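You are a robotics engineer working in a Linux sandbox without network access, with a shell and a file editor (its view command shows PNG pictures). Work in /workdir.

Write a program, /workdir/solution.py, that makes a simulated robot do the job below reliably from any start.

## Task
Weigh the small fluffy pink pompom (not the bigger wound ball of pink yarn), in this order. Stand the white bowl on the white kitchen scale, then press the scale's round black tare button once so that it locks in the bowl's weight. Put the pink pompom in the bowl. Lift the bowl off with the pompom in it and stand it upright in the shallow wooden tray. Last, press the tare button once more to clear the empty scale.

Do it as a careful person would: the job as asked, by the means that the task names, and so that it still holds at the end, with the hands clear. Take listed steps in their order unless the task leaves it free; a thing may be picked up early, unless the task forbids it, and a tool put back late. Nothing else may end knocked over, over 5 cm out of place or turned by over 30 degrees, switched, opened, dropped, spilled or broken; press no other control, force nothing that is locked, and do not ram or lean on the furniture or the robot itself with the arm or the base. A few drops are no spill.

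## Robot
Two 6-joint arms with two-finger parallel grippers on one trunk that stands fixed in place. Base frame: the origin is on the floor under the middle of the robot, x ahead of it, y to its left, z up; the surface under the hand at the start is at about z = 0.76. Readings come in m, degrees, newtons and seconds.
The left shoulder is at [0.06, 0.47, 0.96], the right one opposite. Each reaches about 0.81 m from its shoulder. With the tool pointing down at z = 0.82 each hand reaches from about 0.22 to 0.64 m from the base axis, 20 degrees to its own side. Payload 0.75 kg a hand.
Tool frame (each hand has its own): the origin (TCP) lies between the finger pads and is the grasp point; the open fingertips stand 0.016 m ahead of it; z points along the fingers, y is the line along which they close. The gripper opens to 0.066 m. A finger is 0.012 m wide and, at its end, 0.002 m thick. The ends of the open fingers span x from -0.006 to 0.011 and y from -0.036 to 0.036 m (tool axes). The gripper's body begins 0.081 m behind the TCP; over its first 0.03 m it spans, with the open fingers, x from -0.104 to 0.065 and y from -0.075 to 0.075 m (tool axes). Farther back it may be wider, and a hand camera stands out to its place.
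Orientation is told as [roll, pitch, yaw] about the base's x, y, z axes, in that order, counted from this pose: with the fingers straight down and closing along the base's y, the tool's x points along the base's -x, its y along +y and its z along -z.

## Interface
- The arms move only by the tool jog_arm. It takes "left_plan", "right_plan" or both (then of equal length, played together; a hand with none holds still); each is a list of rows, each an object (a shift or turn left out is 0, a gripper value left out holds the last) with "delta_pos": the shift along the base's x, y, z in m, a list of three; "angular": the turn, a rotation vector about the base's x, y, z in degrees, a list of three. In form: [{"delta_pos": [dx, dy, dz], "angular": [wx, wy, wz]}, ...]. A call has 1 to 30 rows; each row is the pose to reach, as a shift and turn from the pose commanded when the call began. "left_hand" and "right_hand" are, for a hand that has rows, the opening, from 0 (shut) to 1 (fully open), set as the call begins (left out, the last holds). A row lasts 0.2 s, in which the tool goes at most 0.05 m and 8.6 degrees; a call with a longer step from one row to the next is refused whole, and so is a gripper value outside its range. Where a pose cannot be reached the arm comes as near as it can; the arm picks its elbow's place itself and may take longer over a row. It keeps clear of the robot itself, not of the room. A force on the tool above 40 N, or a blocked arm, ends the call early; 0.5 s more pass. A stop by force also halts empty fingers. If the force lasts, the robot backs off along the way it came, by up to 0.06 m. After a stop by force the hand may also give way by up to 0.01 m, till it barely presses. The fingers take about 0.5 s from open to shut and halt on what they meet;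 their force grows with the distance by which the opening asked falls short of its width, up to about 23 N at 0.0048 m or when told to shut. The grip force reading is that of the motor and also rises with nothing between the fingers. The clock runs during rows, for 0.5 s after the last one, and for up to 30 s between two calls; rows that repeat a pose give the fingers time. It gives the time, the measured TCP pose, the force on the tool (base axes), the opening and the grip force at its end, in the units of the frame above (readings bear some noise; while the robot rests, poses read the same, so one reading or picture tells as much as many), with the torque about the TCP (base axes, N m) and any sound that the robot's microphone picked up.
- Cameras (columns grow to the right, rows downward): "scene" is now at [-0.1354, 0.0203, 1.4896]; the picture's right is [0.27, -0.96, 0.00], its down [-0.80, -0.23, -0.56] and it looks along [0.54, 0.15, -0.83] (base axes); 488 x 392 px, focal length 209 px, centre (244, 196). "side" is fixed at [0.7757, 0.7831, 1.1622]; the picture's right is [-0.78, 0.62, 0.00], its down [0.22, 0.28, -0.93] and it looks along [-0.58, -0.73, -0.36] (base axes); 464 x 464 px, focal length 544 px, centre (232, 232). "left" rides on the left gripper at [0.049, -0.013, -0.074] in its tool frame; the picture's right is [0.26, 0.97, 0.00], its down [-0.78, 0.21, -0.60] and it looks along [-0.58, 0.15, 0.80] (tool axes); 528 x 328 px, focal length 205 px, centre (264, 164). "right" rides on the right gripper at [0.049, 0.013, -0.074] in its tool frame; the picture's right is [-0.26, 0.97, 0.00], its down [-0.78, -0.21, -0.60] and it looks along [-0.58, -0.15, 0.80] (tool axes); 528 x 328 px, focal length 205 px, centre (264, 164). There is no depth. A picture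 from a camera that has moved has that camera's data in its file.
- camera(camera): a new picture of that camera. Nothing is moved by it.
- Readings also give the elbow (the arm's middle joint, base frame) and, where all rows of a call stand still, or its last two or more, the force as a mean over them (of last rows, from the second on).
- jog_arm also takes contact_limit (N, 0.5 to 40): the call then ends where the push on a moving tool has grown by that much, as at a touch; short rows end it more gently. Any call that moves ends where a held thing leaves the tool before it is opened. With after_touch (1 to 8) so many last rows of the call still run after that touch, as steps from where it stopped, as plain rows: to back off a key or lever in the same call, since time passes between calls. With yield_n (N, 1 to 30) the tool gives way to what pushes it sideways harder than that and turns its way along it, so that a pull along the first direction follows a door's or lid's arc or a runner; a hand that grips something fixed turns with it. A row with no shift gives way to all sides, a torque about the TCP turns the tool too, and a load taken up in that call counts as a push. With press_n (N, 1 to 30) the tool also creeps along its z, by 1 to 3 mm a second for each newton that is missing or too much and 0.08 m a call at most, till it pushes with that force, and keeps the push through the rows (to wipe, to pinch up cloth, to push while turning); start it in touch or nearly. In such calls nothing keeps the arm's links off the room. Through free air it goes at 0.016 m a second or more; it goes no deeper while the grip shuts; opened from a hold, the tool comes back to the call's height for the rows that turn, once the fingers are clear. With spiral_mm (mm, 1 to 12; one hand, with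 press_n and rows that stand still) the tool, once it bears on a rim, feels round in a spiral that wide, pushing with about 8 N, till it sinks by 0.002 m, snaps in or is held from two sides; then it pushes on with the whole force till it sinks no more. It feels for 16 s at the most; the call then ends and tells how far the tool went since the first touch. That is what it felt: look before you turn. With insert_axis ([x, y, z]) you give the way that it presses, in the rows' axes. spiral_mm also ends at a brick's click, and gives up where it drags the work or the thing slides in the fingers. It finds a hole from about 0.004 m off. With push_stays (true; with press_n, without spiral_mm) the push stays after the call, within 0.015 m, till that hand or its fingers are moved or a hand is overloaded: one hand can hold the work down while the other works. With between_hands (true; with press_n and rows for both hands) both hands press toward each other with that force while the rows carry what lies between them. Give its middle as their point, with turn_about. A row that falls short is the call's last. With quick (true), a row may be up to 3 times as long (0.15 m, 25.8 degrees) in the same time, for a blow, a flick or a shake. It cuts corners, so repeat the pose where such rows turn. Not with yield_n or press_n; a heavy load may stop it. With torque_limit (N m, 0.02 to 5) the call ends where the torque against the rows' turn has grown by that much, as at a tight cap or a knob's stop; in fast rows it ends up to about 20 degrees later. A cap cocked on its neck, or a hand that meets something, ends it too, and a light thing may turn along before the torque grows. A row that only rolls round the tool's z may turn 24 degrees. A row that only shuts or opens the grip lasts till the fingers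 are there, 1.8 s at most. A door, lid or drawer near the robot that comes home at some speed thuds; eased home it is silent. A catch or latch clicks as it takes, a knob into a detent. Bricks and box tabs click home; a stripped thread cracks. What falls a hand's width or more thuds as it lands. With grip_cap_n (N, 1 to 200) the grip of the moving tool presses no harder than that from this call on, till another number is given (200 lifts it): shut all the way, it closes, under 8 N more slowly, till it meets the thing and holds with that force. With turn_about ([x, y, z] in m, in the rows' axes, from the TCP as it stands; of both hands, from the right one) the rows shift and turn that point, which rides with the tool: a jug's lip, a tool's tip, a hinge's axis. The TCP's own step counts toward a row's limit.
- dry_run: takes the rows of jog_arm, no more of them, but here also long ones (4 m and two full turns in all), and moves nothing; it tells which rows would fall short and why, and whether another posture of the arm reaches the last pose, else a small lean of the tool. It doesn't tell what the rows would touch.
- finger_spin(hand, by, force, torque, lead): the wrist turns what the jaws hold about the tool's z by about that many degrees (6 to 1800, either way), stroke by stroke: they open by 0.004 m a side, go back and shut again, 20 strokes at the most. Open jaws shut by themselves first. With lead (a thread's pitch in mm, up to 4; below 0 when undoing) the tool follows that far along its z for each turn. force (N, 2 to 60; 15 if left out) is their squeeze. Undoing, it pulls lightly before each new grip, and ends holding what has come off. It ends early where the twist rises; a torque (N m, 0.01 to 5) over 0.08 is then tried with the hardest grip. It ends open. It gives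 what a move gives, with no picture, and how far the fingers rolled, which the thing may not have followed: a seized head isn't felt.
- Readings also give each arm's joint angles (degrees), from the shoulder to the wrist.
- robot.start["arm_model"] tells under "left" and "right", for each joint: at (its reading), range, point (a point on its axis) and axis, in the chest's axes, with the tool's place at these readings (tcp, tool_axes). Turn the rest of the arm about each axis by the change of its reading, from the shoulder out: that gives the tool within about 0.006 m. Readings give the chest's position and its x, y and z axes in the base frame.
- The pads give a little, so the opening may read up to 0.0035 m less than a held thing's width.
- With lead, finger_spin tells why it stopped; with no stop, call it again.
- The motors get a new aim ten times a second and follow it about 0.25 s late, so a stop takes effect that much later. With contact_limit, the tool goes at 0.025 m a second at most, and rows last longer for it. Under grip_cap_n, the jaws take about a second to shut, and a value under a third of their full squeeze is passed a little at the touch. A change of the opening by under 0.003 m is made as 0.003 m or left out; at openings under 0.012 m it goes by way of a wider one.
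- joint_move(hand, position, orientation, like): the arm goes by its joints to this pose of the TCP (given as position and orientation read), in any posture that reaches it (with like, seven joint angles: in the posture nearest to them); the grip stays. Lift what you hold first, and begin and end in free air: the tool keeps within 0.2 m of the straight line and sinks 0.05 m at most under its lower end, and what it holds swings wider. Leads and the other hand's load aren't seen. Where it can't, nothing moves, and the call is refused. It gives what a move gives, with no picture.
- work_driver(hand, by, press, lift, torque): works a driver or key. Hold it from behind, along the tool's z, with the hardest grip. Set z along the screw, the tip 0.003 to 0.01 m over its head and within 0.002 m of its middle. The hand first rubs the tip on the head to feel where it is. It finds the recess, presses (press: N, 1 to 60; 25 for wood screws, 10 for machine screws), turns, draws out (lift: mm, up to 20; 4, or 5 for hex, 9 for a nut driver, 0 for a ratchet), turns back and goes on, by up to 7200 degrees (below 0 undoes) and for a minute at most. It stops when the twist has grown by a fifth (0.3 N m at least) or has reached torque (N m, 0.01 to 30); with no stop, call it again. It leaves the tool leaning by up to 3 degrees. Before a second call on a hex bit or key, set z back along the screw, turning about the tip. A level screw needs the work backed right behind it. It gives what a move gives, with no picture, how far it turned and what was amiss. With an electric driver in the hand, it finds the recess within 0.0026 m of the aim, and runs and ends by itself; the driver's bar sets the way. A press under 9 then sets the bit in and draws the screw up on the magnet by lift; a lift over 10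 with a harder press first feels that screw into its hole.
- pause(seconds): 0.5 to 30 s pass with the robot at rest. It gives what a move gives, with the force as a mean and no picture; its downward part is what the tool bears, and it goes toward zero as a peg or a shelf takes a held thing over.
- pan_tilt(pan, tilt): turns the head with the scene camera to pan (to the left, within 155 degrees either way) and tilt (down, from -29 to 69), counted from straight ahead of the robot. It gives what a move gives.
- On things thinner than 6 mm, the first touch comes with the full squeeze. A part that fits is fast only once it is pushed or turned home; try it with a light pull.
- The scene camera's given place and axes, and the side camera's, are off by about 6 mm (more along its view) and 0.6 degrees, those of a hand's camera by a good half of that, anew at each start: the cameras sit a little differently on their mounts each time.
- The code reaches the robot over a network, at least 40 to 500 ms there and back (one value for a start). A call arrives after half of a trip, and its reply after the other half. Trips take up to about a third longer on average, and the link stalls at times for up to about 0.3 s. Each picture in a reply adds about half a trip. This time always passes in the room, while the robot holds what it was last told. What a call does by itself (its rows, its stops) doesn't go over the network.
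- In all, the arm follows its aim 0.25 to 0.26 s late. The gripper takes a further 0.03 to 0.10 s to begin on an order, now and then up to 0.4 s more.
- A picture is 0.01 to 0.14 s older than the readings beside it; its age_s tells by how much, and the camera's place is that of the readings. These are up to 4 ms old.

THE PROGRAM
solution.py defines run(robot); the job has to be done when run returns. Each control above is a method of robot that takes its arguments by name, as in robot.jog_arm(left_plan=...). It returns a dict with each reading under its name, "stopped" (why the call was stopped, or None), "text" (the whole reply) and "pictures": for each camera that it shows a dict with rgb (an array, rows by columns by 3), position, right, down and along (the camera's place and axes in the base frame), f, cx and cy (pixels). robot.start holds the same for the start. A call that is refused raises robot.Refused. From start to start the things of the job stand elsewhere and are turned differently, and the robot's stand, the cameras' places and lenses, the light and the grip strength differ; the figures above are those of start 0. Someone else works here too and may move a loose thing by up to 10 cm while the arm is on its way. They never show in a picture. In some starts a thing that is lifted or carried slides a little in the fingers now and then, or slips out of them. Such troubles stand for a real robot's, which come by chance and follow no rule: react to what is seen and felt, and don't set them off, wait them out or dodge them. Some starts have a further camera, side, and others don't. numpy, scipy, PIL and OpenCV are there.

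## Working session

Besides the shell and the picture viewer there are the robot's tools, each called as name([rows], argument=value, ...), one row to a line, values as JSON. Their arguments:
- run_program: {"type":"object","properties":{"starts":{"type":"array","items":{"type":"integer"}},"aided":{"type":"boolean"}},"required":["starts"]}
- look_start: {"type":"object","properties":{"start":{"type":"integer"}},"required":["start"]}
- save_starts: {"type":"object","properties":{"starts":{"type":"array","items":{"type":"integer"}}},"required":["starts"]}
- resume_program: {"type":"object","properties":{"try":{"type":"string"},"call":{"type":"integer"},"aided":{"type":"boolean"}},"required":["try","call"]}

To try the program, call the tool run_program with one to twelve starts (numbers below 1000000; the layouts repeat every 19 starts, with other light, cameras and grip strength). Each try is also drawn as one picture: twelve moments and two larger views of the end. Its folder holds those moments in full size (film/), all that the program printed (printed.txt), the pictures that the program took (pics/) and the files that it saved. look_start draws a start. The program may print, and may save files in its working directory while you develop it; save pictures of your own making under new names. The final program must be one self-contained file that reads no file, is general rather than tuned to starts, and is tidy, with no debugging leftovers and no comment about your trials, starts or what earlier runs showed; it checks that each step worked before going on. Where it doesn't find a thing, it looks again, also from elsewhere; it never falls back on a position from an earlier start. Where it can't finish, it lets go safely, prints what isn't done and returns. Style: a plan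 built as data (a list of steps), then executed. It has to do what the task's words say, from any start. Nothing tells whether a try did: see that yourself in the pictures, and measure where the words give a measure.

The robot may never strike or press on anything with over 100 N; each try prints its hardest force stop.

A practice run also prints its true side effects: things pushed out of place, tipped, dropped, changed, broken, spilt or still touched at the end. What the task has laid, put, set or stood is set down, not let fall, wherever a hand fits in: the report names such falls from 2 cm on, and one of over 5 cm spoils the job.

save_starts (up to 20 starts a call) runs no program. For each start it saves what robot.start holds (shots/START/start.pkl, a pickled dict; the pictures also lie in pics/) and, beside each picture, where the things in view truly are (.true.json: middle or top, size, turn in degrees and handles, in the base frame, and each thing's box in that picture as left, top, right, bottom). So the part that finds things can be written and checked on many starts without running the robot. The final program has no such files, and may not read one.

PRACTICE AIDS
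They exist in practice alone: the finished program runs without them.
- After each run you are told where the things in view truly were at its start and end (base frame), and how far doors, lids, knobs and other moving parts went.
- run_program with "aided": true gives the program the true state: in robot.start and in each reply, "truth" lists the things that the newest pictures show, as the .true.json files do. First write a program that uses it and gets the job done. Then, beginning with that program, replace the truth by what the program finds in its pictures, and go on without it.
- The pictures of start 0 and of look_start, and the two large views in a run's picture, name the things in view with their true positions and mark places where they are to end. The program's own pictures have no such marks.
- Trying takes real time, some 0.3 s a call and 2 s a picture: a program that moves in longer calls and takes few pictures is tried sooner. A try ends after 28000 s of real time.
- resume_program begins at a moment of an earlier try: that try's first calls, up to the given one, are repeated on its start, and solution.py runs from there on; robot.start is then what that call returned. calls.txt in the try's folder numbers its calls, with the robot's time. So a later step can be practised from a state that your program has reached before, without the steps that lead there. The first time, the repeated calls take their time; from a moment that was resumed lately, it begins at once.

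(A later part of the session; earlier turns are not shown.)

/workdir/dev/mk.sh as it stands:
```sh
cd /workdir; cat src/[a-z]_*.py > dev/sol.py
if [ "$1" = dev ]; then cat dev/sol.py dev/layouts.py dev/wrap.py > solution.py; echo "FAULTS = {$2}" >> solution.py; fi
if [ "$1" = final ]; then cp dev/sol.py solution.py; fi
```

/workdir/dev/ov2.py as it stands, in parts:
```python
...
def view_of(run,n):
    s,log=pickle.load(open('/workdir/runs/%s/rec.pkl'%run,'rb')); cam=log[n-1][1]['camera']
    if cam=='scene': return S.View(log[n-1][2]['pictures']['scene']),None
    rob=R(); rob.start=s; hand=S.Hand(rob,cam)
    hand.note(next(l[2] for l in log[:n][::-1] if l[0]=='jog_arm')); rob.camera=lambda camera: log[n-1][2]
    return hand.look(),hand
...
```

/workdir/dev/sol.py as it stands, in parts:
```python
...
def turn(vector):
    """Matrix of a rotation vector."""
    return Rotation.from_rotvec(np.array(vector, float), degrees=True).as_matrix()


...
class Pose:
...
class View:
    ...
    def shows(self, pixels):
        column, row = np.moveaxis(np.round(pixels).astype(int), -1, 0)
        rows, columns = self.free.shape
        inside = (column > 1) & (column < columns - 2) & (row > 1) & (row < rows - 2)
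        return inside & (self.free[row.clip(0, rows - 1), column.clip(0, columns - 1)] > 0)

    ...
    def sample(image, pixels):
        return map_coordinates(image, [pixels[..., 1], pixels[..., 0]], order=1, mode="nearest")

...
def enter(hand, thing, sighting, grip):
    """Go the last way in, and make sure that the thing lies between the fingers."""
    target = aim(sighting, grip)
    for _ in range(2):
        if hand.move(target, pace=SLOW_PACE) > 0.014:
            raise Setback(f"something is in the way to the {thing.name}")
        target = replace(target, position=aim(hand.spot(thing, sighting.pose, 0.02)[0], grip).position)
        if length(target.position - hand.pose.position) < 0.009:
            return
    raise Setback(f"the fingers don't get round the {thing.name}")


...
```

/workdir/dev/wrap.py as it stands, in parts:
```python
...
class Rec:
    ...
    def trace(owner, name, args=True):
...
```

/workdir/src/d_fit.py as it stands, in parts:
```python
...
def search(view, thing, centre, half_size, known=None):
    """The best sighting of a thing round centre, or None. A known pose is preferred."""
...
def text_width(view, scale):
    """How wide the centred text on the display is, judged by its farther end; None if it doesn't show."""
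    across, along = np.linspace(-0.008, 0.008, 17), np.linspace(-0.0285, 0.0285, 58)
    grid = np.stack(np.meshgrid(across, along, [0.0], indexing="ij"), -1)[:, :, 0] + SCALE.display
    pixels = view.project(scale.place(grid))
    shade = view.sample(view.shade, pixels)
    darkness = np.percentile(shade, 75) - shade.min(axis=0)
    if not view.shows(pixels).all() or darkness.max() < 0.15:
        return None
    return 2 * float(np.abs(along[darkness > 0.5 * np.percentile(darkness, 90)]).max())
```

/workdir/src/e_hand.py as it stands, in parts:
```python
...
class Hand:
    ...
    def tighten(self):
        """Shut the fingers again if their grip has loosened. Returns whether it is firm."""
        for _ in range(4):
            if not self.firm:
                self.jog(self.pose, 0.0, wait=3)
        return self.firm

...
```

View /workdir/dev/m1.png

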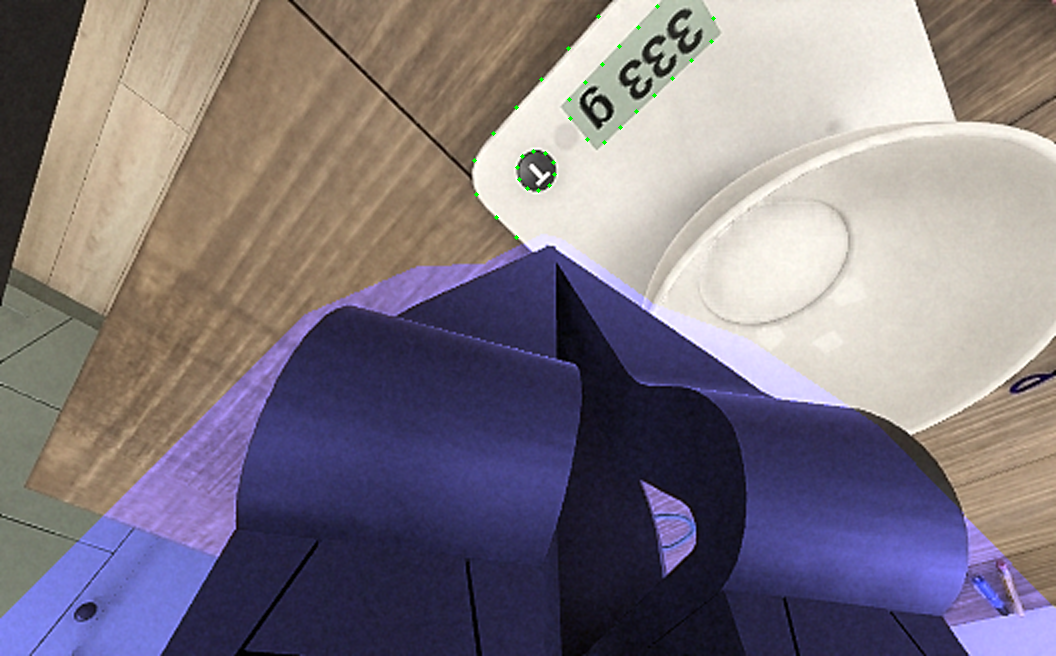

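```bash
cd /workdir && python3 - <<'E'
def sub(p,a,b):
    s=open(p).read(); assert s.count(a)==1,(p,a,s.count(a)); open(p,'w').write(s.replace(a,b))
sub('src/d_fit.py','''    shade = view.sample(view.shade, pixels)
    darkness = np.percentile(shade, 75) - shade.min(axis=0)
    if not view.shows(pixels).all() or darkness.max() < 0.15:
        return None
    return 2 * float(np.abs(along[darkness > 0.5 * np.percentile(darkness, 90)]).max())
''','''    shown = view.shows(pixels).all(axis=0)
    if not (shown[:40].all() or shown[-40:].all()):
        return None
    shade = view.sample(view.shade, pixels[:, shown])
    darkness = np.percentile(shade, 75) - shade.min(axis=0)
    inked = along[shown][darkness > 0.5 * np.percentile(darkness, 90)]
    return 2 * float(np.abs(inked).max()) if darkness.max() > 0.15 else None
''')
sub('src/e_hand.py','''        for _ in range(4):
            if not self.firm:''','''        for _ in range(2):
            if not self.firm:''')
E
bash dev/mk.sh dev ""; python3 dev/e_text.py | sed 's/np.float[0-9]*//g' | grep -o "widths.*"; python3 - <<'E'
import sys,re; sys.path.insert(0,'/workdir/dev'); from ov2 import *
run='017_start1201'; L=open('/workdir/runs/%s/trace.txt'%run).read().split('\n')
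for i,l in enumerate(L):
    if 'text_width  = None' in l:
        j=max(k for k in range(i) if "search scale's" in L[k]); n=int(L[j-1].split()[0])
        m=re.search(r"S\(\[(.*?)\] yaw(\S+)",L[j]); P=S.Pose(np.array(m[1].split(),float),S.turn(float(m[2])*S.UP))
        v,h=view_of(run,n); sg=S.search(v,S.PANEL,P.position,(.02,.02),P); print(S.text_width(v,sg.apparent))
E
```

```text
widths [0.027 0.029]
widths [0.047 0.049]
0.047
None
```

run_program(starts=[20021,31139,42257,53381,64499,75617,86729,97847,108961,220079,331199,442319])

```text
start 20021: the program ran to its end; ended at 190 s after 145 calls; force stops 0; side effects: none; picture: runs/018_start20021/film.png
truly, at the start (base frame, m): cereal bowl middle [0.383, -0.323, 0.794], turned -91.0 degrees; kitchen scale pan top [0.448, 0.0, 0.778], turned -90.0 degrees; kitchen scale tare button middle [0.344, -0.055, 0.779], slid to -0.0 (shut 0.0, open 0.002); pompom middle [0.424, 0.147, 0.78]; bowl top [0.383, -0.323, 0.768], turned -91.0 degrees; wooden tray top [0.322, 0.384, 0.763], turned -89.0 degrees; pompom tie middle [0.479, 0.147, 0.764]; kitchen scale middle [0.43, 0.0, 0.769], turned -90.0 degrees; wooden tray middle [0.322, 0.384, 0.775], turned -89.0 degrees; cream second upper arch middle [0.589, 0.21, 0.781], turned to 168.0 degrees (shut 0.0, open 180.0); cream second lower arch middle [0.589, 0.21, 0.772], turned to 168.0 degrees (shut 0.0, open 180.0); pompom middle [0.659, 0.148, 0.786]; pompom maker half middle [0.672, 0.214, 0.785], turned 1.0 degrees; pompom hanging loop middle [0.675, 0.099, 0.765]; pompom maker middle [0.672, 0.214, 0.768], turned 1.0 degrees
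truly, at the end (base frame, m): cereal bowl middle [0.322, 0.383, 0.798], turned -101.0 degrees; kitchen scale pan top [0.448, 0.0, 0.778], turned -90.0 degrees; kitchen scale tare button middle [0.344, -0.055, 0.779], slid to -0.0 (shut 0.0, open 0.002); pompom middle [0.328, 0.376, 0.791]; bowl top [0.322, 0.383, 0.772], turned -101.0 degrees; wooden tray top [0.322, 0.384, 0.763], turned -89.0 degrees; pompom tie middle [0.333, 0.402, 0.778]; wooden tray middle [0.322, 0.384, 0.775], turned -89.0 degrees; pompom maker half middle [0.55, 0.51, 0.785], turned -78.0 degrees; red first upper arch middle [0.544, 0.505, 0.782], turned to 0.0 degrees (shut 0.0, open 180.0); index card middle [0.525, -0.405, 0.761], turned -87.0 degrees; red first lower arch middle [0.544, 0.505, 0.771], turned to 0.0 degrees (shut 0.0, open 180.0); pompom maker middle [0.55, 0.51, 0.768], turned -78.0 degrees; ink pad middle [0.565, -0.55, 0.768], turned -90.0 degrees; rubber stamp middle [0.63, -0.445, 0.798], turned -84.0 degrees; orange first upper arch middle [0.549, 0.654, 0.781], turned to 0.0 degrees (shut 0.0, open 180.0)
truly, parts that move: kitchen scale tare button slides from 0 (shut) to 2 (open) mm: -0 at the start, -0 to 2 on the way, -0 at the end; cream second upper arch turns from 0 (shut) to 180 (open) degrees: 168 at the start, 168 to 168 on the way, 168 at the end; cream second lower arch turns from 0 (shut) to 180 (open) degrees: 168 at the start, 168 to 168 on the way, 168 at the end; red first upper arch turns from 0 (shut) to 180 (open) degrees: 0 at the start, 0 to 0 on the way, 0 at the end; orange first upper arch turns from 0 (shut) to 180 (open) degrees: 0 at the start, 0 to 0 on the way, 0 at the end; orange first lower arch turns from 0 (shut) to 180 (open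) degrees: 0 at the start, 0 to 0 on the way, 0 at the end; red first lower arch turns from 0 (shut) to 180 (open) degrees: 0 at the start, 0 to 0 on the way, 0 at the end; yarn winder spindle turns from 0 (shut) to 360 (open) degrees: 0 at the start, 0 to 0 on the way, 0 at the end
Done: stand the bowl on the scale.
Done: tare the scale with the bowl on it.
Done: put the pompom in the bowl.
Done: stand the bowl in the tray.
Done: clear the empty scale.

start 31139: the program ran to its end; ended at 162 s after 143 calls; force stops 0; side effects: none; picture: runs/018_start31139/film.png
truly, at the start (base frame, m): cereal bowl middle [0.371, -0.209, 0.794], turned 13.0 degrees; kitchen scale pan top [0.448, 0.0, 0.778], turned -90.0 degrees; kitchen scale tare button middle [0.344, -0.055, 0.779], slid to -0.0 (shut 0.0, open 0.002); pompom middle [0.424, 0.147, 0.78]; bowl top [0.371, -0.209, 0.768], turned 13.0 degrees; wooden tray top [0.311, 0.34, 0.763], turned -83.0 degrees; pompom tie middle [0.479, 0.147, 0.764]; kitchen scale middle [0.43, 0.0, 0.769], turned -90.0 degrees; wooden tray middle [0.311, 0.34, 0.775], turned -83.0 degrees; cream second upper arch middle [0.589, 0.21, 0.781], turned to 168.0 degrees (shut 0.0, open 180.0); cream second lower arch middle [0.589, 0.21, 0.772], turned to 168.0 degrees (shut 0.0, open 180.0); index card middle [0.525, -0.405, 0.761], turned -87.0 degrees; loose yarn middle [0.657, -0.271, 0.773]; pompom middle [0.659, 0.148, 0.786]; pompom maker half middle [0.672, 0.214, 0.785], turned 1.0 degrees; rubber stamp middle [0.63, -0.445, 0.798], turned -84.0 degrees
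truly, at the end (base frame, m): cereal bowl middle [0.313, 0.34, 0.798], turned -14.0 degrees; kitchen scale pan top [0.448, 0.0, 0.778], turned -90.0 degrees; kitchen scale tare button middle [0.344, -0.055, 0.779], slid to -0.0 (shut 0.0, open 0.002); pompom middle [0.32, 0.333, 0.792]; bowl top [0.313, 0.34, 0.772], turned -14.0 degrees; wooden tray top [0.311, 0.34, 0.763], turned -83.0 degrees; pompom tie middle [0.339, 0.335, 0.779]; wooden tray middle [0.311, 0.34, 0.775], turned -83.0 degrees; pompom maker half middle [0.55, 0.51, 0.785], turned -78.0 degrees; red first upper arch middle [0.544, 0.505, 0.782], turned to 0.0 degrees (shut 0.0, open 180.0); index card middle [0.525, -0.405, 0.761], turned -87.0 degrees; red second upper arch middle [0.556, 0.515, 0.782], turned to -0.0 degrees (shut 0.0, open 180.0); ink pad middle [0.565, -0.55, 0.768], turned -90.0 degrees; rubber stamp middle [0.63, -0.445, 0.798], turned -84.0 degrees; orange first upper arch middle [0.549, 0.654, 0.781], turned to 0.0 degrees (shut 0.0, open 180.0); pompom maker half middle [0.565, 0.655, 0.785], turned -98.0 degrees
truly, parts that move: kitchen scale tare button slides from 0 (shut) to 2 (open) mm: -0 at the start, -0 to 2 on the way, -0 at the end; cream second upper arch turns from 0 (shut) to 180 (open) degrees: 168 at the start, 168 to 168 on the way, 168 at the end; cream second lower arch turns from 0 (shut) to 180 (open) degrees: 168 at the start, 168 to 168 on the way, 168 at the end; red first upper arch turns from 0 (shut) to 180 (open) degrees: 0 at the start, 0 to 0 on the way, 0 at the end; orange first upper arch turns from 0 (shut) to 180 (open) degrees: 0 at the start, 0 to 0 on the way, 0 at the end; orange first lower arch turns from 0 (shut) to 180 (open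) degrees: 0 at the start, 0 to 0 on the way, 0 at the end; yarn winder spindle turns from 0 (shut) to 360 (open) degrees: 0 at the start, 0 to 0 on the way, 0 at the end; yarn winder crank turns from 0 (shut) to 360 (open) degrees: 0 at the start, 0 to 0 on the way, 0 at the end
Done: stand the bowl on the scale.
Done: tare the scale with the bowl on it.
Done: put the pompom in the bowl.
Done: stand the bowl in the tray.
Done: clear the empty scale.

start 42257: the program ran to its end; ended at 172 s after 147 calls; force stops 0; side effects: none; picture: runs/018_start42257/film.png
truly, at the start (base frame, m): cereal bowl middle [0.477, -0.179, 0.794], turned -10.0 degrees; kitchen scale pan top [0.448, 0.05, 0.778], turned -90.0 degrees; kitchen scale tare button middle [0.344, -0.005, 0.779], slid to -0.0 (shut 0.0, open 0.002); pompom middle [0.424, 0.197, 0.78]; bowl top [0.477, -0.179, 0.768], turned -10.0 degrees; wooden tray top [0.363, 0.422, 0.763], turned 172.0 degrees; kitchen scale middle [0.43, 0.05, 0.769], turned -90.0 degrees; pompom tie middle [0.479, 0.197, 0.764]; wooden tray middle [0.363, 0.422, 0.775], turned 172.0 degrees; index card middle [0.525, -0.355, 0.761], turned -87.0 degrees; cream second upper arch middle [0.589, 0.26, 0.781], turned to 168.0 degrees (shut 0.0, open 180.0); loose yarn middle [0.657, -0.221, 0.773]; cream second lower arch middle [0.589, 0.26, 0.772], turned to 168.0 degrees (shut 0.0, open 180.0)
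truly, at the end (base frame, m): cereal bowl middle [0.362, 0.421, 0.798], turned 29.0 degrees; kitchen scale pan top [0.448, 0.05, 0.778], turned -90.0 degrees; pompom middle [0.366, 0.422, 0.792]; bowl top [0.362, 0.421, 0.772], turned 29.0 degrees; wooden tray top [0.363, 0.422, 0.763], turned 172.0 degrees; pompom tie middle [0.389, 0.429, 0.778]; wooden tray middle [0.363, 0.422, 0.775], turned 172.0 degrees; index card middle [0.525, -0.355, 0.761], turned -87.0 degrees; pompom maker half middle [0.55, 0.56, 0.785], turned -78.0 degrees; red first upper arch middle [0.544, 0.555, 0.782], turned to 0.0 degrees (shut 0.0, open 180.0); red first lower arch middle [0.544, 0.555, 0.771], turned to 0.0 degrees (shut 0.0, open 180.0); ink pad middle [0.565, -0.5, 0.768], turned -90.0 degrees; red second upper arch middle [0.556, 0.565, 0.782], turned to -0.0 degrees (shut 0.0, open 180.0); red second lower arch middle [0.556, 0.565, 0.771], turned to -0.0 degrees (shut 0.0, open 180.0); pompom maker middle [0.55, 0.56, 0.768], turned -78.0 degrees; cream second upper arch middle [0.589, 0.26, 0.781], turned to 168.0 degrees (shut 0.0, open 180.0)
truly, parts that move: kitchen scale tare button slides from 0 (shut) to 2 (open) mm: -0 at the start, -0 to 2 on the way, -0 at the end; cream second upper arch turns from 0 (shut) to 180 (open) degrees: 168 at the start, 168 to 168 on the way, 168 at the end; cream second lower arch turns from 0 (shut) to 180 (open) degrees: 168 at the start, 168 to 168 on the way, 168 at the end; red first upper arch turns from 0 (shut) to 180 (open) degrees: 0 at the start, 0 to 0 on the way, 0 at the end; red first lower arch turns from 0 (shut) to 180 (open) degrees: 0 at the start, 0 to 0 on the way, 0 at the end; red second upper arch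 turns from 0 (shut) to 180 (open) degrees: -0 at the start, -0 to -0 on the way, -0 at the end; red second lower arch turns from 0 (shut) to 180 (open) degrees: -0 at the start, -0 to -0 on the way, -0 at the end; yarn winder spindle turns from 0 (shut) to 360 (open) degrees: 0 at the start, 0 to 0 on the way, 0 at the end
Done: stand the bowl on the scale.
Done: tare the scale with the bowl on it.
Done: put the pompom in the bowl.
Done: stand the bowl in the tray.
Done: clear the empty scale.

start 53381: the program ran to its end; ended at 175 s after 157 calls; force stops 0; side effects: none; picture: runs/018_start53381/film.png
truly, at the start (base frame, m): cereal bowl middle [0.39, -0.26, 0.794], turned -72.0 degrees; kitchen scale pan top [0.448, 0.0, 0.778], turned -90.0 degrees; kitchen scale tare button middle [0.344, -0.055, 0.779], slid to -0.0 (shut 0.0, open 0.002); pompom middle [0.424, 0.147, 0.78]; bowl top [0.39, -0.26, 0.768], turned -72.0 degrees; wooden tray top [0.32, 0.337, 0.763], turned 95.0 degrees; pompom tie middle [0.479, 0.147, 0.764]; kitchen scale middle [0.43, 0.0, 0.769], turned -90.0 degrees; wooden tray middle [0.32, 0.337, 0.775], turned 95.0 degrees; cream second upper arch middle [0.589, 0.21, 0.781], turned to 168.0 degrees (shut 0.0, open 180.0); cream second lower arch middle [0.589, 0.21, 0.772], turned to 168.0 degrees (shut 0.0, open 180.0); index card middle [0.525, -0.405, 0.761], turned -87.0 degrees; pompom middle [0.659, 0.148, 0.786]; loose yarn middle [0.657, -0.271, 0.773]; pompom maker half middle [0.672, 0.214, 0.785], turned 1.0 degrees; pompom hanging loop middle [0.675, 0.099, 0.765]
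truly, at the end (base frame, m): cereal bowl middle [0.317, 0.336, 0.798], turned -88.0 degrees; kitchen scale pan top [0.448, 0.0, 0.778], turned -90.0 degrees; kitchen scale tare button middle [0.344, -0.055, 0.779], slid to -0.0 (shut 0.0, open 0.002); pompom middle [0.324, 0.318, 0.792]; bowl top [0.317, 0.336, 0.772], turned -88.0 degrees; wooden tray top [0.32, 0.338, 0.763], turned 95.0 degrees; pompom tie middle [0.336, 0.337, 0.778]; wooden tray middle [0.32, 0.338, 0.775], turned 95.0 degrees; pompom maker half middle [0.55, 0.51, 0.785], turned -78.0 degrees; red first upper arch middle [0.544, 0.505, 0.782], turned to 0.0 degrees (shut 0.0, open 180.0); red first lower arch middle [0.544, 0.505, 0.771], turned to 0.0 degrees (shut 0.0, open 180.0); index card middle [0.525, -0.405, 0.761], turned -87.0 degrees; red second upper arch middle [0.556, 0.515, 0.782], turned to -0.0 degrees (shut 0.0, open 180.0); red second lower arch middle [0.556, 0.515, 0.771], turned to -0.0 degrees (shut 0.0, open 180.0); pompom maker middle [0.55, 0.51, 0.768], turned -78.0 degrees; ink pad middle [0.565, -0.55, 0.768], turned -90.0 degrees
truly, parts that move: kitchen scale tare button slides from 0 (shut) to 2 (open) mm: -0 at the start, -0 to 2 on the way, -0 at the end; cream second upper arch turns from 0 (shut) to 180 (open) degrees: 168 at the start, 168 to 168 on the way, 168 at the end; cream second lower arch turns from 0 (shut) to 180 (open) degrees: 168 at the start, 168 to 168 on the way, 168 at the end; red first upper arch turns from 0 (shut) to 180 (open) degrees: 0 at the start, 0 to 0 on the way, 0 at the end; red first lower arch turns from 0 (shut) to 180 (open) degrees: 0 at the start, 0 to 0 on the way, 0 at the end; orange first upper arch turns from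 0 (shut) to 180 (open) degrees: 0 at the start, 0 to 0 on the way, 0 at the end; yarn winder spindle turns from 0 (shut) to 360 (open) degrees: 0 at the start, 0 to 0 on the way, 0 at the end; cream first upper arch turns from 0 (shut) to 180 (open) degrees: 172 at the start, 172 to 172 on the way, 172 at the end
Trying to stand the bowl on the scale: the bowl isn't where it was.
Done: stand the bowl on the scale.
Done: tare the scale with the bowl on it.
Done: put the pompom in the bowl.
Done: stand the bowl in the tray.
Done: clear the empty scale.

start 64499: the program ran to its end; ended at 246 s after 150 calls; force stops 0; side effects: none; picture: runs/018_start64499/film.png
truly, at the start (base frame, m): cereal bowl middle [0.355, -0.185, 0.794], turned -10.0 degrees; kitchen scale pan top [0.448, 0.05, 0.778], turned -90.0 degrees; kitchen scale tare button middle [0.344, -0.005, 0.779], slid to -0.0 (shut 0.0, open 0.002); pompom middle [0.424, 0.197, 0.78]; bowl top [0.355, -0.185, 0.768], turned -10.0 degrees; wooden tray top [0.354, 0.441, 0.763], turned 129.0 degrees; pompom tie middle [0.479, 0.197, 0.764]; kitchen scale middle [0.43, 0.05, 0.769], turned -90.0 degrees; cream second upper arch middle [0.589, 0.26, 0.781], turned to 168.0 degrees (shut 0.0, open 180.0); cream second lower arch middle [0.589, 0.26, 0.772], turned to 168.0 degrees (shut 0.0, open 180.0); wooden tray middle [0.354, 0.441, 0.775], turned 129.0 degrees; pompom middle [0.659, 0.198, 0.786]; pompom maker half middle [0.672, 0.264, 0.785], turned 1.0 degrees; index card middle [0.525, -0.355, 0.761], turned -87.0 degrees; pompom maker middle [0.672, 0.264, 0.768], turned 1.0 degrees; pompom hanging loop middle [0.675, 0.149, 0.765]
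truly, at the end (base frame, m): cereal bowl middle [0.356, 0.446, 0.798], turned -17.0 degrees; kitchen scale pan top [0.448, 0.05, 0.778], turned -90.0 degrees; kitchen scale tare button middle [0.344, -0.005, 0.779], slid to -0.0 (shut 0.0, open 0.002); pompom middle [0.363, 0.448, 0.792]; bowl top [0.356, 0.446, 0.772], turned -17.0 degrees; wooden tray top [0.354, 0.441, 0.763], turned 129.0 degrees; pompom tie middle [0.357, 0.469, 0.778]; wooden tray middle [0.354, 0.441, 0.775], turned 129.0 degrees; index card middle [0.525, -0.355, 0.761], turned -87.0 degrees; pompom maker half middle [0.55, 0.56, 0.785], turned -78.0 degrees; red first upper arch middle [0.544, 0.555, 0.782], turned to 0.0 degrees (shut 0.0, open 180.0); red first lower arch middle [0.544, 0.555, 0.771], turned to 0.0 degrees (shut 0.0, open 180.0); red second upper arch middle [0.556, 0.565, 0.782], turned to -0.0 degrees (shut 0.0, open 180.0); ink pad middle [0.565, -0.5, 0.768], turned -90.0 degrees; red second lower arch middle [0.556, 0.565, 0.771], turned to -0.0 degrees (shut 0.0, open 180.0); pompom maker middle [0.55, 0.56, 0.768], turned -78.0 degrees
truly, parts that move: kitchen scale tare button slides from 0 (shut) to 2 (open) mm: -0 at the start, -0 to 1.5 on the way, -0 at the end; cream second upper arch turns from 0 (shut) to 180 (open) degrees: 168 at the start, 168 to 168 on the way, 168 at the end; cream second lower arch turns from 0 (shut) to 180 (open) degrees: 168 at the start, 168 to 168 on the way, 168 at the end; red first upper arch turns from 0 (shut) to 180 (open) degrees: 0 at the start, 0 to 0 on the way, 0 at the end; red first lower arch turns from 0 (shut) to 180 (open) degrees: 0 at the start, 0 to 0 on the way, 0 at the end; red second upper arch turns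 from 0 (shut) to 180 (open) degrees: -0 at the start, -0 to -0 on the way, -0 at the end; red second lower arch turns from 0 (shut) to 180 (open) degrees: -0 at the start, -0 to -0 on the way, -0 at the end; yarn winder spindle turns from 0 (shut) to 360 (open) degrees: 0 at the start, 0 to 0 on the way, 0 at the end
Done: stand the bowl on the scale.
Done: tare the scale with the bowl on it.
Done: put the pompom in the bowl.
Done: stand the bowl in the tray.
Done: clear the empty scale.

start 75617: the program ran to its end; ended at 174 s after 147 calls; force stops 0; side effects: none; picture: runs/018_start75617/film.png
truly, at the start (base frame, m): cereal bowl middle [0.345, -0.24, 0.794], turned 60.0 degrees; kitchen scale pan top [0.448, 0.0, 0.778], turned -90.0 degrees; kitchen scale tare button middle [0.344, -0.055, 0.779], slid to -0.0 (shut 0.0, open 0.002); pompom middle [0.424, 0.147, 0.78]; bowl top [0.345, -0.24, 0.768], turned 60.0 degrees; wooden tray top [0.295, 0.258, 0.763], turned -80.0 degrees; wooden tray middle [0.295, 0.258, 0.775], turned -80.0 degrees; kitchen scale middle [0.43, 0.0, 0.769], turned -90.0 degrees; pompom tie middle [0.479, 0.147, 0.764]
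truly, at the end (base frame, m): cereal bowl middle [0.296, 0.26, 0.798], turned 19.0 degrees; kitchen scale pan top [0.448, 0.0, 0.778], turned -90.0 degrees; kitchen scale tare button middle [0.344, -0.055, 0.779], slid to -0.0 (shut 0.0, open 0.002); pompom middle [0.298, 0.255, 0.792]; bowl top [0.296, 0.26, 0.772], turned 19.0 degrees; wooden tray top [0.294, 0.259, 0.763], turned -80.0 degrees; pompom tie middle [0.312, 0.273, 0.778]; wooden tray middle [0.294, 0.259, 0.775], turned -80.0 degrees; pompom maker half middle [0.55, 0.51, 0.785], turned -78.0 degrees; red first upper arch middle [0.544, 0.505, 0.782], turned to 0.0 degrees (shut 0.0, open 180.0); index card middle [0.525, -0.405, 0.761], turned -87.0 degrees; red first lower arch middle [0.544, 0.505, 0.771], turned to 0.0 degrees (shut 0.0, open 180.0); ink pad middle [0.565, -0.55, 0.768], turned -90.0 degrees; rubber stamp middle [0.63, -0.445, 0.798], turned -84.0 degrees; orange first upper arch middle [0.549, 0.654, 0.781], turned to 0.0 degrees (shut 0.0, open 180.0); pompom maker half middle [0.565, 0.655, 0.785], turned -98.0 degrees
truly, parts that move: kitchen scale tare button slides from 0 (shut) to 2 (open) mm: -0 at the start, -0 to 2 on the way, -0 at the end; red first upper arch turns from 0 (shut) to 180 (open) degrees: 0 at the start, 0 to 0 on the way, 0 at the end; red first lower arch turns from 0 (shut) to 180 (open) degrees: 0 at the start, 0 to 0 on the way, 0 at the end; orange first upper arch turns from 0 (shut) to 180 (open) degrees: 0 at the start, 0 to 0 on the way, 0 at the end; yarn winder spindle turns from 0 (shut) to 360 (open) degrees: 0 at the start, 0 to 0 on the way, 0 at the end; cream second upper arch turns from 0 (shut) to 180 (open) degrees: 168 at the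 start, 168 to 168 on the way, 168 at the end; cream second lower arch turns from 0 (shut) to 180 (open) degrees: 168 at the start, 168 to 168 on the way, 168 at the end; red second lower arch turns from 0 (shut) to 180 (open) degrees: -0 at the start, -0 to -0 on the way, -0 at the end
Done: stand the bowl on the scale.
Done: tare the scale with the bowl on it.
Done: put the pompom in the bowl.
Done: stand the bowl in the tray.
Done: clear the empty scale.

start 86729: the program ran to its end; ended at 213 s after 170 calls; force stops 0; side effects: none; picture: runs/018_start86729/film.png
truly, at the start (base frame, m): cereal bowl middle [0.355, -0.185, 0.794], turned -10.0 degrees; kitchen scale pan top [0.448, 0.05, 0.778], turned -90.0 degrees; kitchen scale tare button middle [0.344, -0.005, 0.779], slid to -0.0 (shut 0.0, open 0.002); pompom middle [0.424, 0.197, 0.78]; bowl top [0.355, -0.185, 0.768], turned -10.0 degrees; wooden tray top [0.354, 0.441, 0.763], turned 129.0 degrees; kitchen scale middle [0.43, 0.05, 0.769], turned -90.0 degrees; pompom tie middle [0.479, 0.197, 0.764]; wooden tray middle [0.354, 0.441, 0.775], turned 129.0 degrees; index card middle [0.525, -0.355, 0.761], turned -87.0 degrees; cream second upper arch middle [0.589, 0.26, 0.781], turned to 168.0 degrees (shut 0.0, open 180.0); cream second lower arch middle [0.589, 0.26, 0.772], turned to 168.0 degrees (shut 0.0, open 180.0); loose yarn middle [0.657, -0.221, 0.773]
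truly, at the end (base frame, m): cereal bowl middle [0.347, 0.458, 0.798], turned -21.0 degrees; kitchen scale pan top [0.448, 0.05, 0.778], turned -90.0 degrees; kitchen scale tare button middle [0.344, -0.005, 0.779], slid to -0.0 (shut 0.0, open 0.002); pompom middle [0.362, 0.451, 0.792]; bowl top [0.347, 0.458, 0.772], turned -21.0 degrees; wooden tray top [0.354, 0.441, 0.763], turned 129.0 degrees; pompom tie middle [0.354, 0.434, 0.777]; wooden tray middle [0.354, 0.441, 0.775], turned 129.0 degrees; index card middle [0.525, -0.355, 0.761], turned -87.0 degrees; ink pad middle [0.565, -0.5, 0.768], turned -90.0 degrees; pompom maker half middle [0.55, 0.56, 0.785], turned -78.0 degrees; red first upper arch middle [0.544, 0.555, 0.782], turned to 0.0 degrees (shut 0.0, open 180.0); red first lower arch middle [0.544, 0.555, 0.771], turned to 0.0 degrees (shut 0.0, open 180.0); rubber stamp middle [0.63, -0.395, 0.798], turned -84.0 degrees; cream second upper arch middle [0.589, 0.26, 0.781], turned to 168.0 degrees (shut 0.0, open 180.0); cream second lower arch middle [0.589, 0.26, 0.772], turned to 168.0 degrees (shut 0.0, open 180.0)
truly, parts that move: kitchen scale tare button slides from 0 (shut) to 2 (open) mm: -0 at the start, -0 to 2 on the way, -0 at the end; cream second upper arch turns from 0 (shut) to 180 (open) degrees: 168 at the start, 168 to 168 on the way, 168 at the end; cream second lower arch turns from 0 (shut) to 180 (open) degrees: 168 at the start, 168 to 168 on the way, 168 at the end; red first upper arch turns from 0 (shut) to 180 (open) degrees: 0 at the start, 0 to 0 on the way, 0 at the end; red first lower arch turns from 0 (shut) to 180 (open) degrees: 0 at the start, 0 to 0 on the way, 0 at the end; yarn winder spindle turns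 from 0 (shut) to 360 (open) degrees: 0 at the start, 0 to 0 on the way, 0 at the end; red second upper arch turns from 0 (shut) to 180 (open) degrees: -0 at the start, -0 to -0 on the way, -0 at the end; red second lower arch turns from 0 (shut) to 180 (open) degrees: -0 at the start, -0 to -0 on the way, -0 at the end
Done: stand the bowl on the scale.
Done: tare the scale with the bowl on it.
Done: put the pompom in the bowl.
Trying to stand the bowl in the tray: the bowl hangs loose in the fingers.
Done: stand the bowl in the tray.
Done: clear the empty scale.

start 97847: the program ran to its end; ended at 190 s after 146 calls; force stops 0; side effects: none; picture: runs/018_start97847/film.png
truly, at the start (base frame, m): cereal bowl middle [0.345, -0.24, 0.794], turned 60.0 degrees; kitchen scale pan top [0.448, 0.0, 0.778], turned -90.0 degrees; kitchen scale tare button middle [0.344, -0.055, 0.779], slid to -0.0 (shut 0.0, open 0.002); pompom middle [0.424, 0.147, 0.78]; bowl top [0.345, -0.24, 0.768], turned 60.0 degrees; wooden tray top [0.295, 0.258, 0.763], turned -80.0 degrees; wooden tray middle [0.295, 0.258, 0.775], turned -80.0 degrees; pompom tie middle [0.479, 0.147, 0.764]; kitchen scale middle [0.43, 0.0, 0.769], turned -90.0 degrees; cream second upper arch middle [0.589, 0.21, 0.781], turned to 168.0 degrees (shut 0.0, open 180.0); cream second lower arch middle [0.589, 0.21, 0.772], turned to 168.0 degrees (shut 0.0, open 180.0); pompom middle [0.659, 0.148, 0.786]; pompom maker half middle [0.672, 0.214, 0.785], turned 1.0 degrees; pompom hanging loop middle [0.675, 0.099, 0.765]; pompom maker middle [0.672, 0.214, 0.768], turned 1.0 degrees; index card middle [0.525, -0.405, 0.761], turned -87.0 degrees
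truly, at the end (base frame, m): cereal bowl middle [0.302, 0.266, 0.798], turned 20.0 degrees; kitchen scale pan top [0.448, 0.0, 0.778], turned -90.0 degrees; kitchen scale tare button middle [0.344, -0.055, 0.779], slid to -0.0 (shut 0.0, open 0.002); pompom middle [0.303, 0.264, 0.792]; bowl top [0.302, 0.266, 0.772], turned 20.0 degrees; wooden tray top [0.295, 0.258, 0.763], turned -80.0 degrees; pompom tie middle [0.318, 0.282, 0.779]; wooden tray middle [0.295, 0.258, 0.775], turned -80.0 degrees; pompom maker half middle [0.55, 0.51, 0.785], turned -78.0 degrees; red first upper arch middle [0.544, 0.505, 0.782], turned to 0.0 degrees (shut 0.0, open 180.0); red first lower arch middle [0.544, 0.505, 0.771], turned to 0.0 degrees (shut 0.0, open 180.0); index card middle [0.525, -0.405, 0.761], turned -87.0 degrees; ink pad middle [0.565, -0.55, 0.768], turned -90.0 degrees; orange first upper arch middle [0.549, 0.654, 0.781], turned to 0.0 degrees (shut 0.0, open 180.0); rubber stamp middle [0.63, -0.445, 0.798], turned -84.0 degrees; pompom maker half middle [0.565, 0.655, 0.785], turned -98.0 degrees
truly, parts that move: kitchen scale tare button slides from 0 (shut) to 2 (open) mm: -0 at the start, -0 to 2 on the way, -0 at the end; cream second upper arch turns from 0 (shut) to 180 (open) degrees: 168 at the start, 168 to 168 on the way, 168 at the end; cream second lower arch turns from 0 (shut) to 180 (open) degrees: 168 at the start, 168 to 168 on the way, 168 at the end; red first upper arch turns from 0 (shut) to 180 (open) degrees: 0 at the start, 0 to 0 on the way, 0 at the end; red first lower arch turns from 0 (shut) to 180 (open) degrees: 0 at the start, 0 to 0 on the way, 0 at the end; orange first upper arch turns from 0 (shut) to 180 (open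) degrees: 0 at the start, 0 to 0 on the way, 0 at the end; yarn winder spindle turns from 0 (shut) to 360 (open) degrees: 0 at the start, 0 to 0 on the way, 0 at the end; cream first upper arch turns from 0 (shut) to 180 (open) degrees: 172 at the start, 172 to 172 on the way, 172 at the end
Done: stand the bowl on the scale.
Done: tare the scale with the bowl on it.
Done: put the pompom in the bowl.
Done: stand the bowl in the tray.
Done: clear the empty scale.

start 108961: the program ran to its end; ended at 176 s after 154 calls; force stops 0; side effects: none; picture: runs/018_start108961/film.png
truly, at the start (base frame, m): cereal bowl middle [0.365, -0.218, 0.794], turned 17.0 degrees; kitchen scale pan top [0.448, 0.0, 0.778], turned -90.0 degrees; kitchen scale tare button middle [0.344, -0.055, 0.779], slid to -0.0 (shut 0.0, open 0.002); pompom middle [0.424, 0.147, 0.78]; bowl top [0.365, -0.218, 0.768], turned 17.0 degrees; wooden tray top [0.329, 0.376, 0.763], turned -3.0 degrees; kitchen scale middle [0.43, 0.0, 0.769], turned -90.0 degrees; pompom tie middle [0.479, 0.147, 0.764]; wooden tray middle [0.329, 0.376, 0.775], turned -3.0 degrees; index card middle [0.525, -0.405, 0.761], turned -87.0 degrees; loose yarn middle [0.657, -0.271, 0.773]
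truly, at the end (base frame, m): cereal bowl middle [0.326, 0.371, 0.798], turned 17.0 degrees; kitchen scale pan top [0.448, 0.0, 0.778], turned -90.0 degrees; kitchen scale tare button middle [0.344, -0.055, 0.779], slid to -0.0 (shut 0.0, open 0.002); pompom middle [0.337, 0.365, 0.792]; bowl top [0.326, 0.371, 0.772], turned 17.0 degrees; wooden tray top [0.329, 0.376, 0.763], turned -3.0 degrees; pompom tie middle [0.333, 0.39, 0.778]; wooden tray middle [0.329, 0.376, 0.775], turned -3.0 degrees; pompom maker half middle [0.55, 0.51, 0.785], turned -78.0 degrees; red first upper arch middle [0.544, 0.505, 0.782], turned to 0.0 degrees (shut 0.0, open 180.0); red first lower arch middle [0.544, 0.505, 0.771], turned to 0.0 degrees (shut 0.0, open 180.0); index card middle [0.525, -0.405, 0.761], turned -87.0 degrees; ink pad middle [0.565, -0.55, 0.768], turned -90.0 degrees; orange first upper arch middle [0.549, 0.654, 0.781], turned to 0.0 degrees (shut 0.0, open 180.0); pompom maker half middle [0.565, 0.655, 0.785], turned -98.0 degrees; rubber stamp middle [0.63, -0.445, 0.798], turned -84.0 degrees
truly, parts that move: kitchen scale tare button slides from 0 (shut) to 2 (open) mm: -0 at the start, -0 to 2 on the way, -0 at the end; red first upper arch turns from 0 (shut) to 180 (open) degrees: 0 at the start, 0 to 0 on the way, 0 at the end; red first lower arch turns from 0 (shut) to 180 (open) degrees: 0 at the start, 0 to 0 on the way, 0 at the end; orange first upper arch turns from 0 (shut) to 180 (open) degrees: 0 at the start, 0 to 0 on the way, 0 at the end; orange first lower arch turns from 0 (shut) to 180 (open) degrees: 0 at the start, 0 to 0 on the way, 0 at the end; yarn winder spindle turns from 0 (shut) to 360 (open) degrees: 0 at the start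, 0 to 0 on the way, 0 at the end; cream second upper arch turns from 0 (shut) to 180 (open) degrees: 168 at the start, 168 to 168 on the way, 168 at the end; cream second lower arch turns from 0 (shut) to 180 (open) degrees: 168 at the start, 168 to 168 on the way, 168 at the end
Done: stand the bowl on the scale.
Done: tare the scale with the bowl on it.
Done: put the pompom in the bowl.
Done: stand the bowl in the tray.
Done: clear the empty scale.

start 220079: the program ran to its end; ended at 205 s after 160 calls; force stops 0; side effects: none; picture: runs/018_start220079/film.png
truly, at the start (base frame, m): cereal bowl middle [0.385, -0.282, 0.794], turned 103.0 degrees; kitchen scale pan top [0.448, 0.0, 0.778], turned -90.0 degrees; kitchen scale tare button middle [0.344, -0.055, 0.779], slid to -0.0 (shut 0.0, open 0.002); pompom middle [0.424, 0.147, 0.78]; bowl top [0.385, -0.282, 0.768], turned 103.0 degrees; wooden tray top [0.343, 0.344, 0.763], turned -84.0 degrees; kitchen scale middle [0.43, 0.0, 0.769], turned -90.0 degrees; pompom tie middle [0.479, 0.147, 0.764]; wooden tray middle [0.343, 0.344, 0.775], turned -84.0 degrees; cream second upper arch middle [0.589, 0.21, 0.781], turned to 168.0 degrees (shut 0.0, open 180.0); cream second lower arch middle [0.589, 0.21, 0.772], turned to 168.0 degrees (shut 0.0, open 180.0); pompom middle [0.659, 0.148, 0.786]; pompom maker half middle [0.672, 0.214, 0.785], turned 1.0 degrees; pompom hanging loop middle [0.675, 0.099, 0.765]; pompom maker middle [0.672, 0.214, 0.768], turned 1.0 degrees; index card middle [0.525, -0.405, 0.761], turned -87.0 degrees
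truly, at the end (base frame, m): cereal bowl middle [0.343, 0.347, 0.798], turned 79.0 degrees; kitchen scale pan top [0.448, 0.0, 0.778], turned -90.0 degrees; kitchen scale tare button middle [0.344, -0.055, 0.779], slid to -0.0 (shut 0.0, open 0.002); pompom middle [0.352, 0.339, 0.792]; bowl top [0.343, 0.347, 0.772], turned 79.0 degrees; wooden tray top [0.343, 0.344, 0.763], turned -84.0 degrees; pompom tie middle [0.355, 0.366, 0.778]; wooden tray middle [0.343, 0.344, 0.775], turned -84.0 degrees; pompom maker half middle [0.55, 0.51, 0.785], turned -78.0 degrees; red first upper arch middle [0.544, 0.505, 0.782], turned to 0.0 degrees (shut 0.0, open 180.0); index card middle [0.525, -0.405, 0.761], turned -87.0 degrees; red first lower arch middle [0.544, 0.505, 0.771], turned to 0.0 degrees (shut 0.0, open 180.0); red second upper arch middle [0.556, 0.515, 0.782], turned to -0.0 degrees (shut 0.0, open 180.0); red second lower arch middle [0.556, 0.515, 0.771], turned to -0.0 degrees (shut 0.0, open 180.0); pompom maker middle [0.55, 0.51, 0.768], turned -78.0 degrees; ink pad middle [0.565, -0.55, 0.768], turned -90.0 degrees
truly, parts that move: kitchen scale tare button slides from 0 (shut) to 2 (open) mm: -0 at the start, -0 to 2 on the way, -0 at the end; cream second upper arch turns from 0 (shut) to 180 (open) degrees: 168 at the start, 168 to 168 on the way, 168 at the end; cream second lower arch turns from 0 (shut) to 180 (open) degrees: 168 at the start, 168 to 168 on the way, 168 at the end; red first upper arch turns from 0 (shut) to 180 (open) degrees: 0 at the start, 0 to 0 on the way, 0 at the end; red first lower arch turns from 0 (shut) to 180 (open) degrees: 0 at the start, 0 to 0 on the way, 0 at the end; red second upper arch turns from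 0 (shut) to 180 (open) degrees: -0 at the start, -0 to -0 on the way, -0 at the end; red second lower arch turns from 0 (shut) to 180 (open) degrees: -0 at the start, -0 to -0 on the way, -0 at the end; yarn winder spindle turns from 0 (shut) to 360 (open) degrees: 0 at the start, 0 to 0 on the way, 0 at the end
Trying to stand the bowl on the scale: the bowl isn't where it was.
Done: stand the bowl on the scale.
Done: tare the scale with the bowl on it.
Done: put the pompom in the bowl.
Done: stand the bowl in the tray.
Done: clear the empty scale.

start 331199: the program ran to its end; ended at 201 s after 146 calls; force stops 0; side effects: none; picture: runs/018_start331199/film.png
truly, at the start (base frame, m): cereal bowl middle [0.39, -0.26, 0.794], turned -72.0 degrees; kitchen scale pan top [0.448, 0.0, 0.778], turned -90.0 degrees; kitchen scale tare button middle [0.344, -0.055, 0.779], slid to -0.0 (shut 0.0, open 0.002); pompom middle [0.424, 0.147, 0.78]; bowl top [0.39, -0.26, 0.768], turned -72.0 degrees; wooden tray top [0.32, 0.337, 0.763], turned 95.0 degrees; kitchen scale middle [0.43, 0.0, 0.769], turned -90.0 degrees; pompom tie middle [0.479, 0.147, 0.764]; wooden tray middle [0.32, 0.337, 0.775], turned 95.0 degrees; cream second upper arch middle [0.589, 0.21, 0.781], turned to 168.0 degrees (shut 0.0, open 180.0)
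truly, at the end (base frame, m): cereal bowl middle [0.324, 0.34, 0.798], turned -88.0 degrees; kitchen scale pan top [0.448, 0.0, 0.778], turned -90.0 degrees; kitchen scale tare button middle [0.344, -0.055, 0.779], slid to -0.0 (shut 0.0, open 0.002); pompom middle [0.331, 0.335, 0.792]; bowl top [0.324, 0.34, 0.772], turned -88.0 degrees; wooden tray top [0.32, 0.337, 0.763], turned 95.0 degrees; pompom tie middle [0.331, 0.359, 0.778]; wooden tray middle [0.32, 0.337, 0.775], turned 95.0 degrees; pompom maker half middle [0.55, 0.51, 0.785], turned -78.0 degrees; red first upper arch middle [0.544, 0.505, 0.782], turned to 0.0 degrees (shut 0.0, open 180.0); red first lower arch middle [0.544, 0.505, 0.771], turned to 0.0 degrees (shut 0.0, open 180.0); index card middle [0.525, -0.405, 0.761], turned -87.0 degrees; red second upper arch middle [0.556, 0.515, 0.782], turned to -0.0 degrees (shut 0.0, open 180.0); red second lower arch middle [0.556, 0.515, 0.771], turned to -0.0 degrees (shut 0.0, open 180.0); pompom maker middle [0.55, 0.51, 0.768], turned -78.0 degrees; ink pad middle [0.565, -0.55, 0.768], turned -90.0 degrees
truly, parts that move: kitchen scale tare button slides from 0 (shut) to 2 (open) mm: -0 at the start, -0 to 2 on the way, -0 at the end; cream second upper arch turns from 0 (shut) to 180 (open) degrees: 168 at the start, 168 to 168 on the way, 168 at the end; red first upper arch turns from 0 (shut) to 180 (open) degrees: 0 at the start, 0 to 0 on the way, 0 at the end; red first lower arch turns from 0 (shut) to 180 (open) degrees: 0 at the start, 0 to 0 on the way, 0 at the end; orange first upper arch turns from 0 (shut) to 180 (open) degrees: 0 at the start, 0 to 0 on the way, 0 at the end; yarn winder spindle turns from 0 (shut) to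 360 (open) degrees: 0 at the start, 0 to 0 on the way, 0 at the end; cream second lower arch turns from 0 (shut) to 180 (open) degrees: 168 at the start, 168 to 168 on the way, 168 at the end; orange first lower arch turns from 0 (shut) to 180 (open) degrees: 0 at the start, 0 to 0 on the way, 0 at the end
Done: stand the bowl on the scale.
Done: tare the scale with the bowl on it.
Done: put the pompom in the bowl.
Done: stand the bowl in the tray.
Done: clear the empty scale.

start 442319: the program ran to its end; ended at 162 s after 141 calls; force stops 0; side effects: none; picture: runs/018_start442319/film.png
truly, at the start (base frame, m): cereal bowl middle [0.37, -0.181, 0.794], turned 170.0 degrees; kitchen scale pan top [0.448, 0.05, 0.778], turned -90.0 degrees; kitchen scale tare button middle [0.344, -0.005, 0.779], slid to -0.0 (shut 0.0, open 0.002); pompom middle [0.424, 0.197, 0.78]; bowl top [0.37, -0.181, 0.768], turned 170.0 degrees; wooden tray top [0.327, 0.44, 0.763], turned -68.0 degrees; kitchen scale middle [0.43, 0.05, 0.769], turned -90.0 degrees; pompom tie middle [0.479, 0.197, 0.764]; index card middle [0.525, -0.355, 0.761], turned -87.0 degrees; wooden tray middle [0.327, 0.44, 0.775], turned -68.0 degrees; cream second upper arch middle [0.589, 0.26, 0.781], turned to 168.0 degrees (shut 0.0, open 180.0); cream second lower arch middle [0.589, 0.26, 0.772], turned to 168.0 degrees (shut 0.0, open 180.0); loose yarn middle [0.657, -0.221, 0.773]; pompom middle [0.659, 0.198, 0.786]
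truly, at the end (base frame, m): cereal bowl middle [0.329, 0.447, 0.798], turned 156.0 degrees; kitchen scale pan top [0.448, 0.05, 0.778], turned -90.0 degrees; kitchen scale tare button middle [0.344, -0.005, 0.779], slid to -0.0 (shut 0.0, open 0.002); pompom middle [0.335, 0.446, 0.792]; bowl top [0.329, 0.447, 0.772], turned 156.0 degrees; wooden tray top [0.327, 0.44, 0.763], turned -68.0 degrees; pompom tie middle [0.35, 0.468, 0.784]; wooden tray middle [0.327, 0.44, 0.775], turned -68.0 degrees; index card middle [0.525, -0.355, 0.761], turned -87.0 degrees; ink pad middle [0.565, -0.5, 0.768], turned -90.0 degrees; pompom maker half middle [0.55, 0.56, 0.785], turned -78.0 degrees; red first upper arch middle [0.544, 0.555, 0.782], turned to 0.0 degrees (shut 0.0, open 180.0); red first lower arch middle [0.544, 0.555, 0.771], turned to 0.0 degrees (shut 0.0, open 180.0); red second lower arch middle [0.556, 0.565, 0.771], turned to -0.0 degrees (shut 0.0, open 180.0); rubber stamp middle [0.63, -0.395, 0.798], turned -84.0 degrees; cream second upper arch middle [0.589, 0.26, 0.781], turned to 168.0 degrees (shut 0.0, open 180.0)
truly, parts that move: kitchen scale tare button slides from 0 (shut) to 2 (open) mm: -0 at the start, -0 to 2 on the way, -0 at the end; cream second upper arch turns from 0 (shut) to 180 (open) degrees: 168 at the start, 168 to 168 on the way, 168 at the end; cream second lower arch turns from 0 (shut) to 180 (open) degrees: 168 at the start, 168 to 168 on the way, 168 at the end; red first upper arch turns from 0 (shut) to 180 (open) degrees: 0 at the start, 0 to 0 on the way, 0 at the end; red second lower arch turns from 0 (shut) to 180 (open) degrees: -0 at the start, -0 to -0 on the way, -0 at the end; red first lower arch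 turns from 0 (shut) to 180 (open) degrees: 0 at the start, 0 to 0 on the way, 0 at the end; yarn winder spindle turns from 0 (shut) to 360 (open) degrees: 0 at the start, 0 to 0 on the way, 0 at the end; orange first upper arch turns from 0 (shut) to 180 (open) degrees: 0 at the start, 0 to 0 on the way, 0 at the end
Done: stand the bowl on the scale.
Done: tare the scale with the bowl on it.
Done: put the pompom in the bowl.
Done: stand the bowl in the tray.
Done: clear the empty scale.
```

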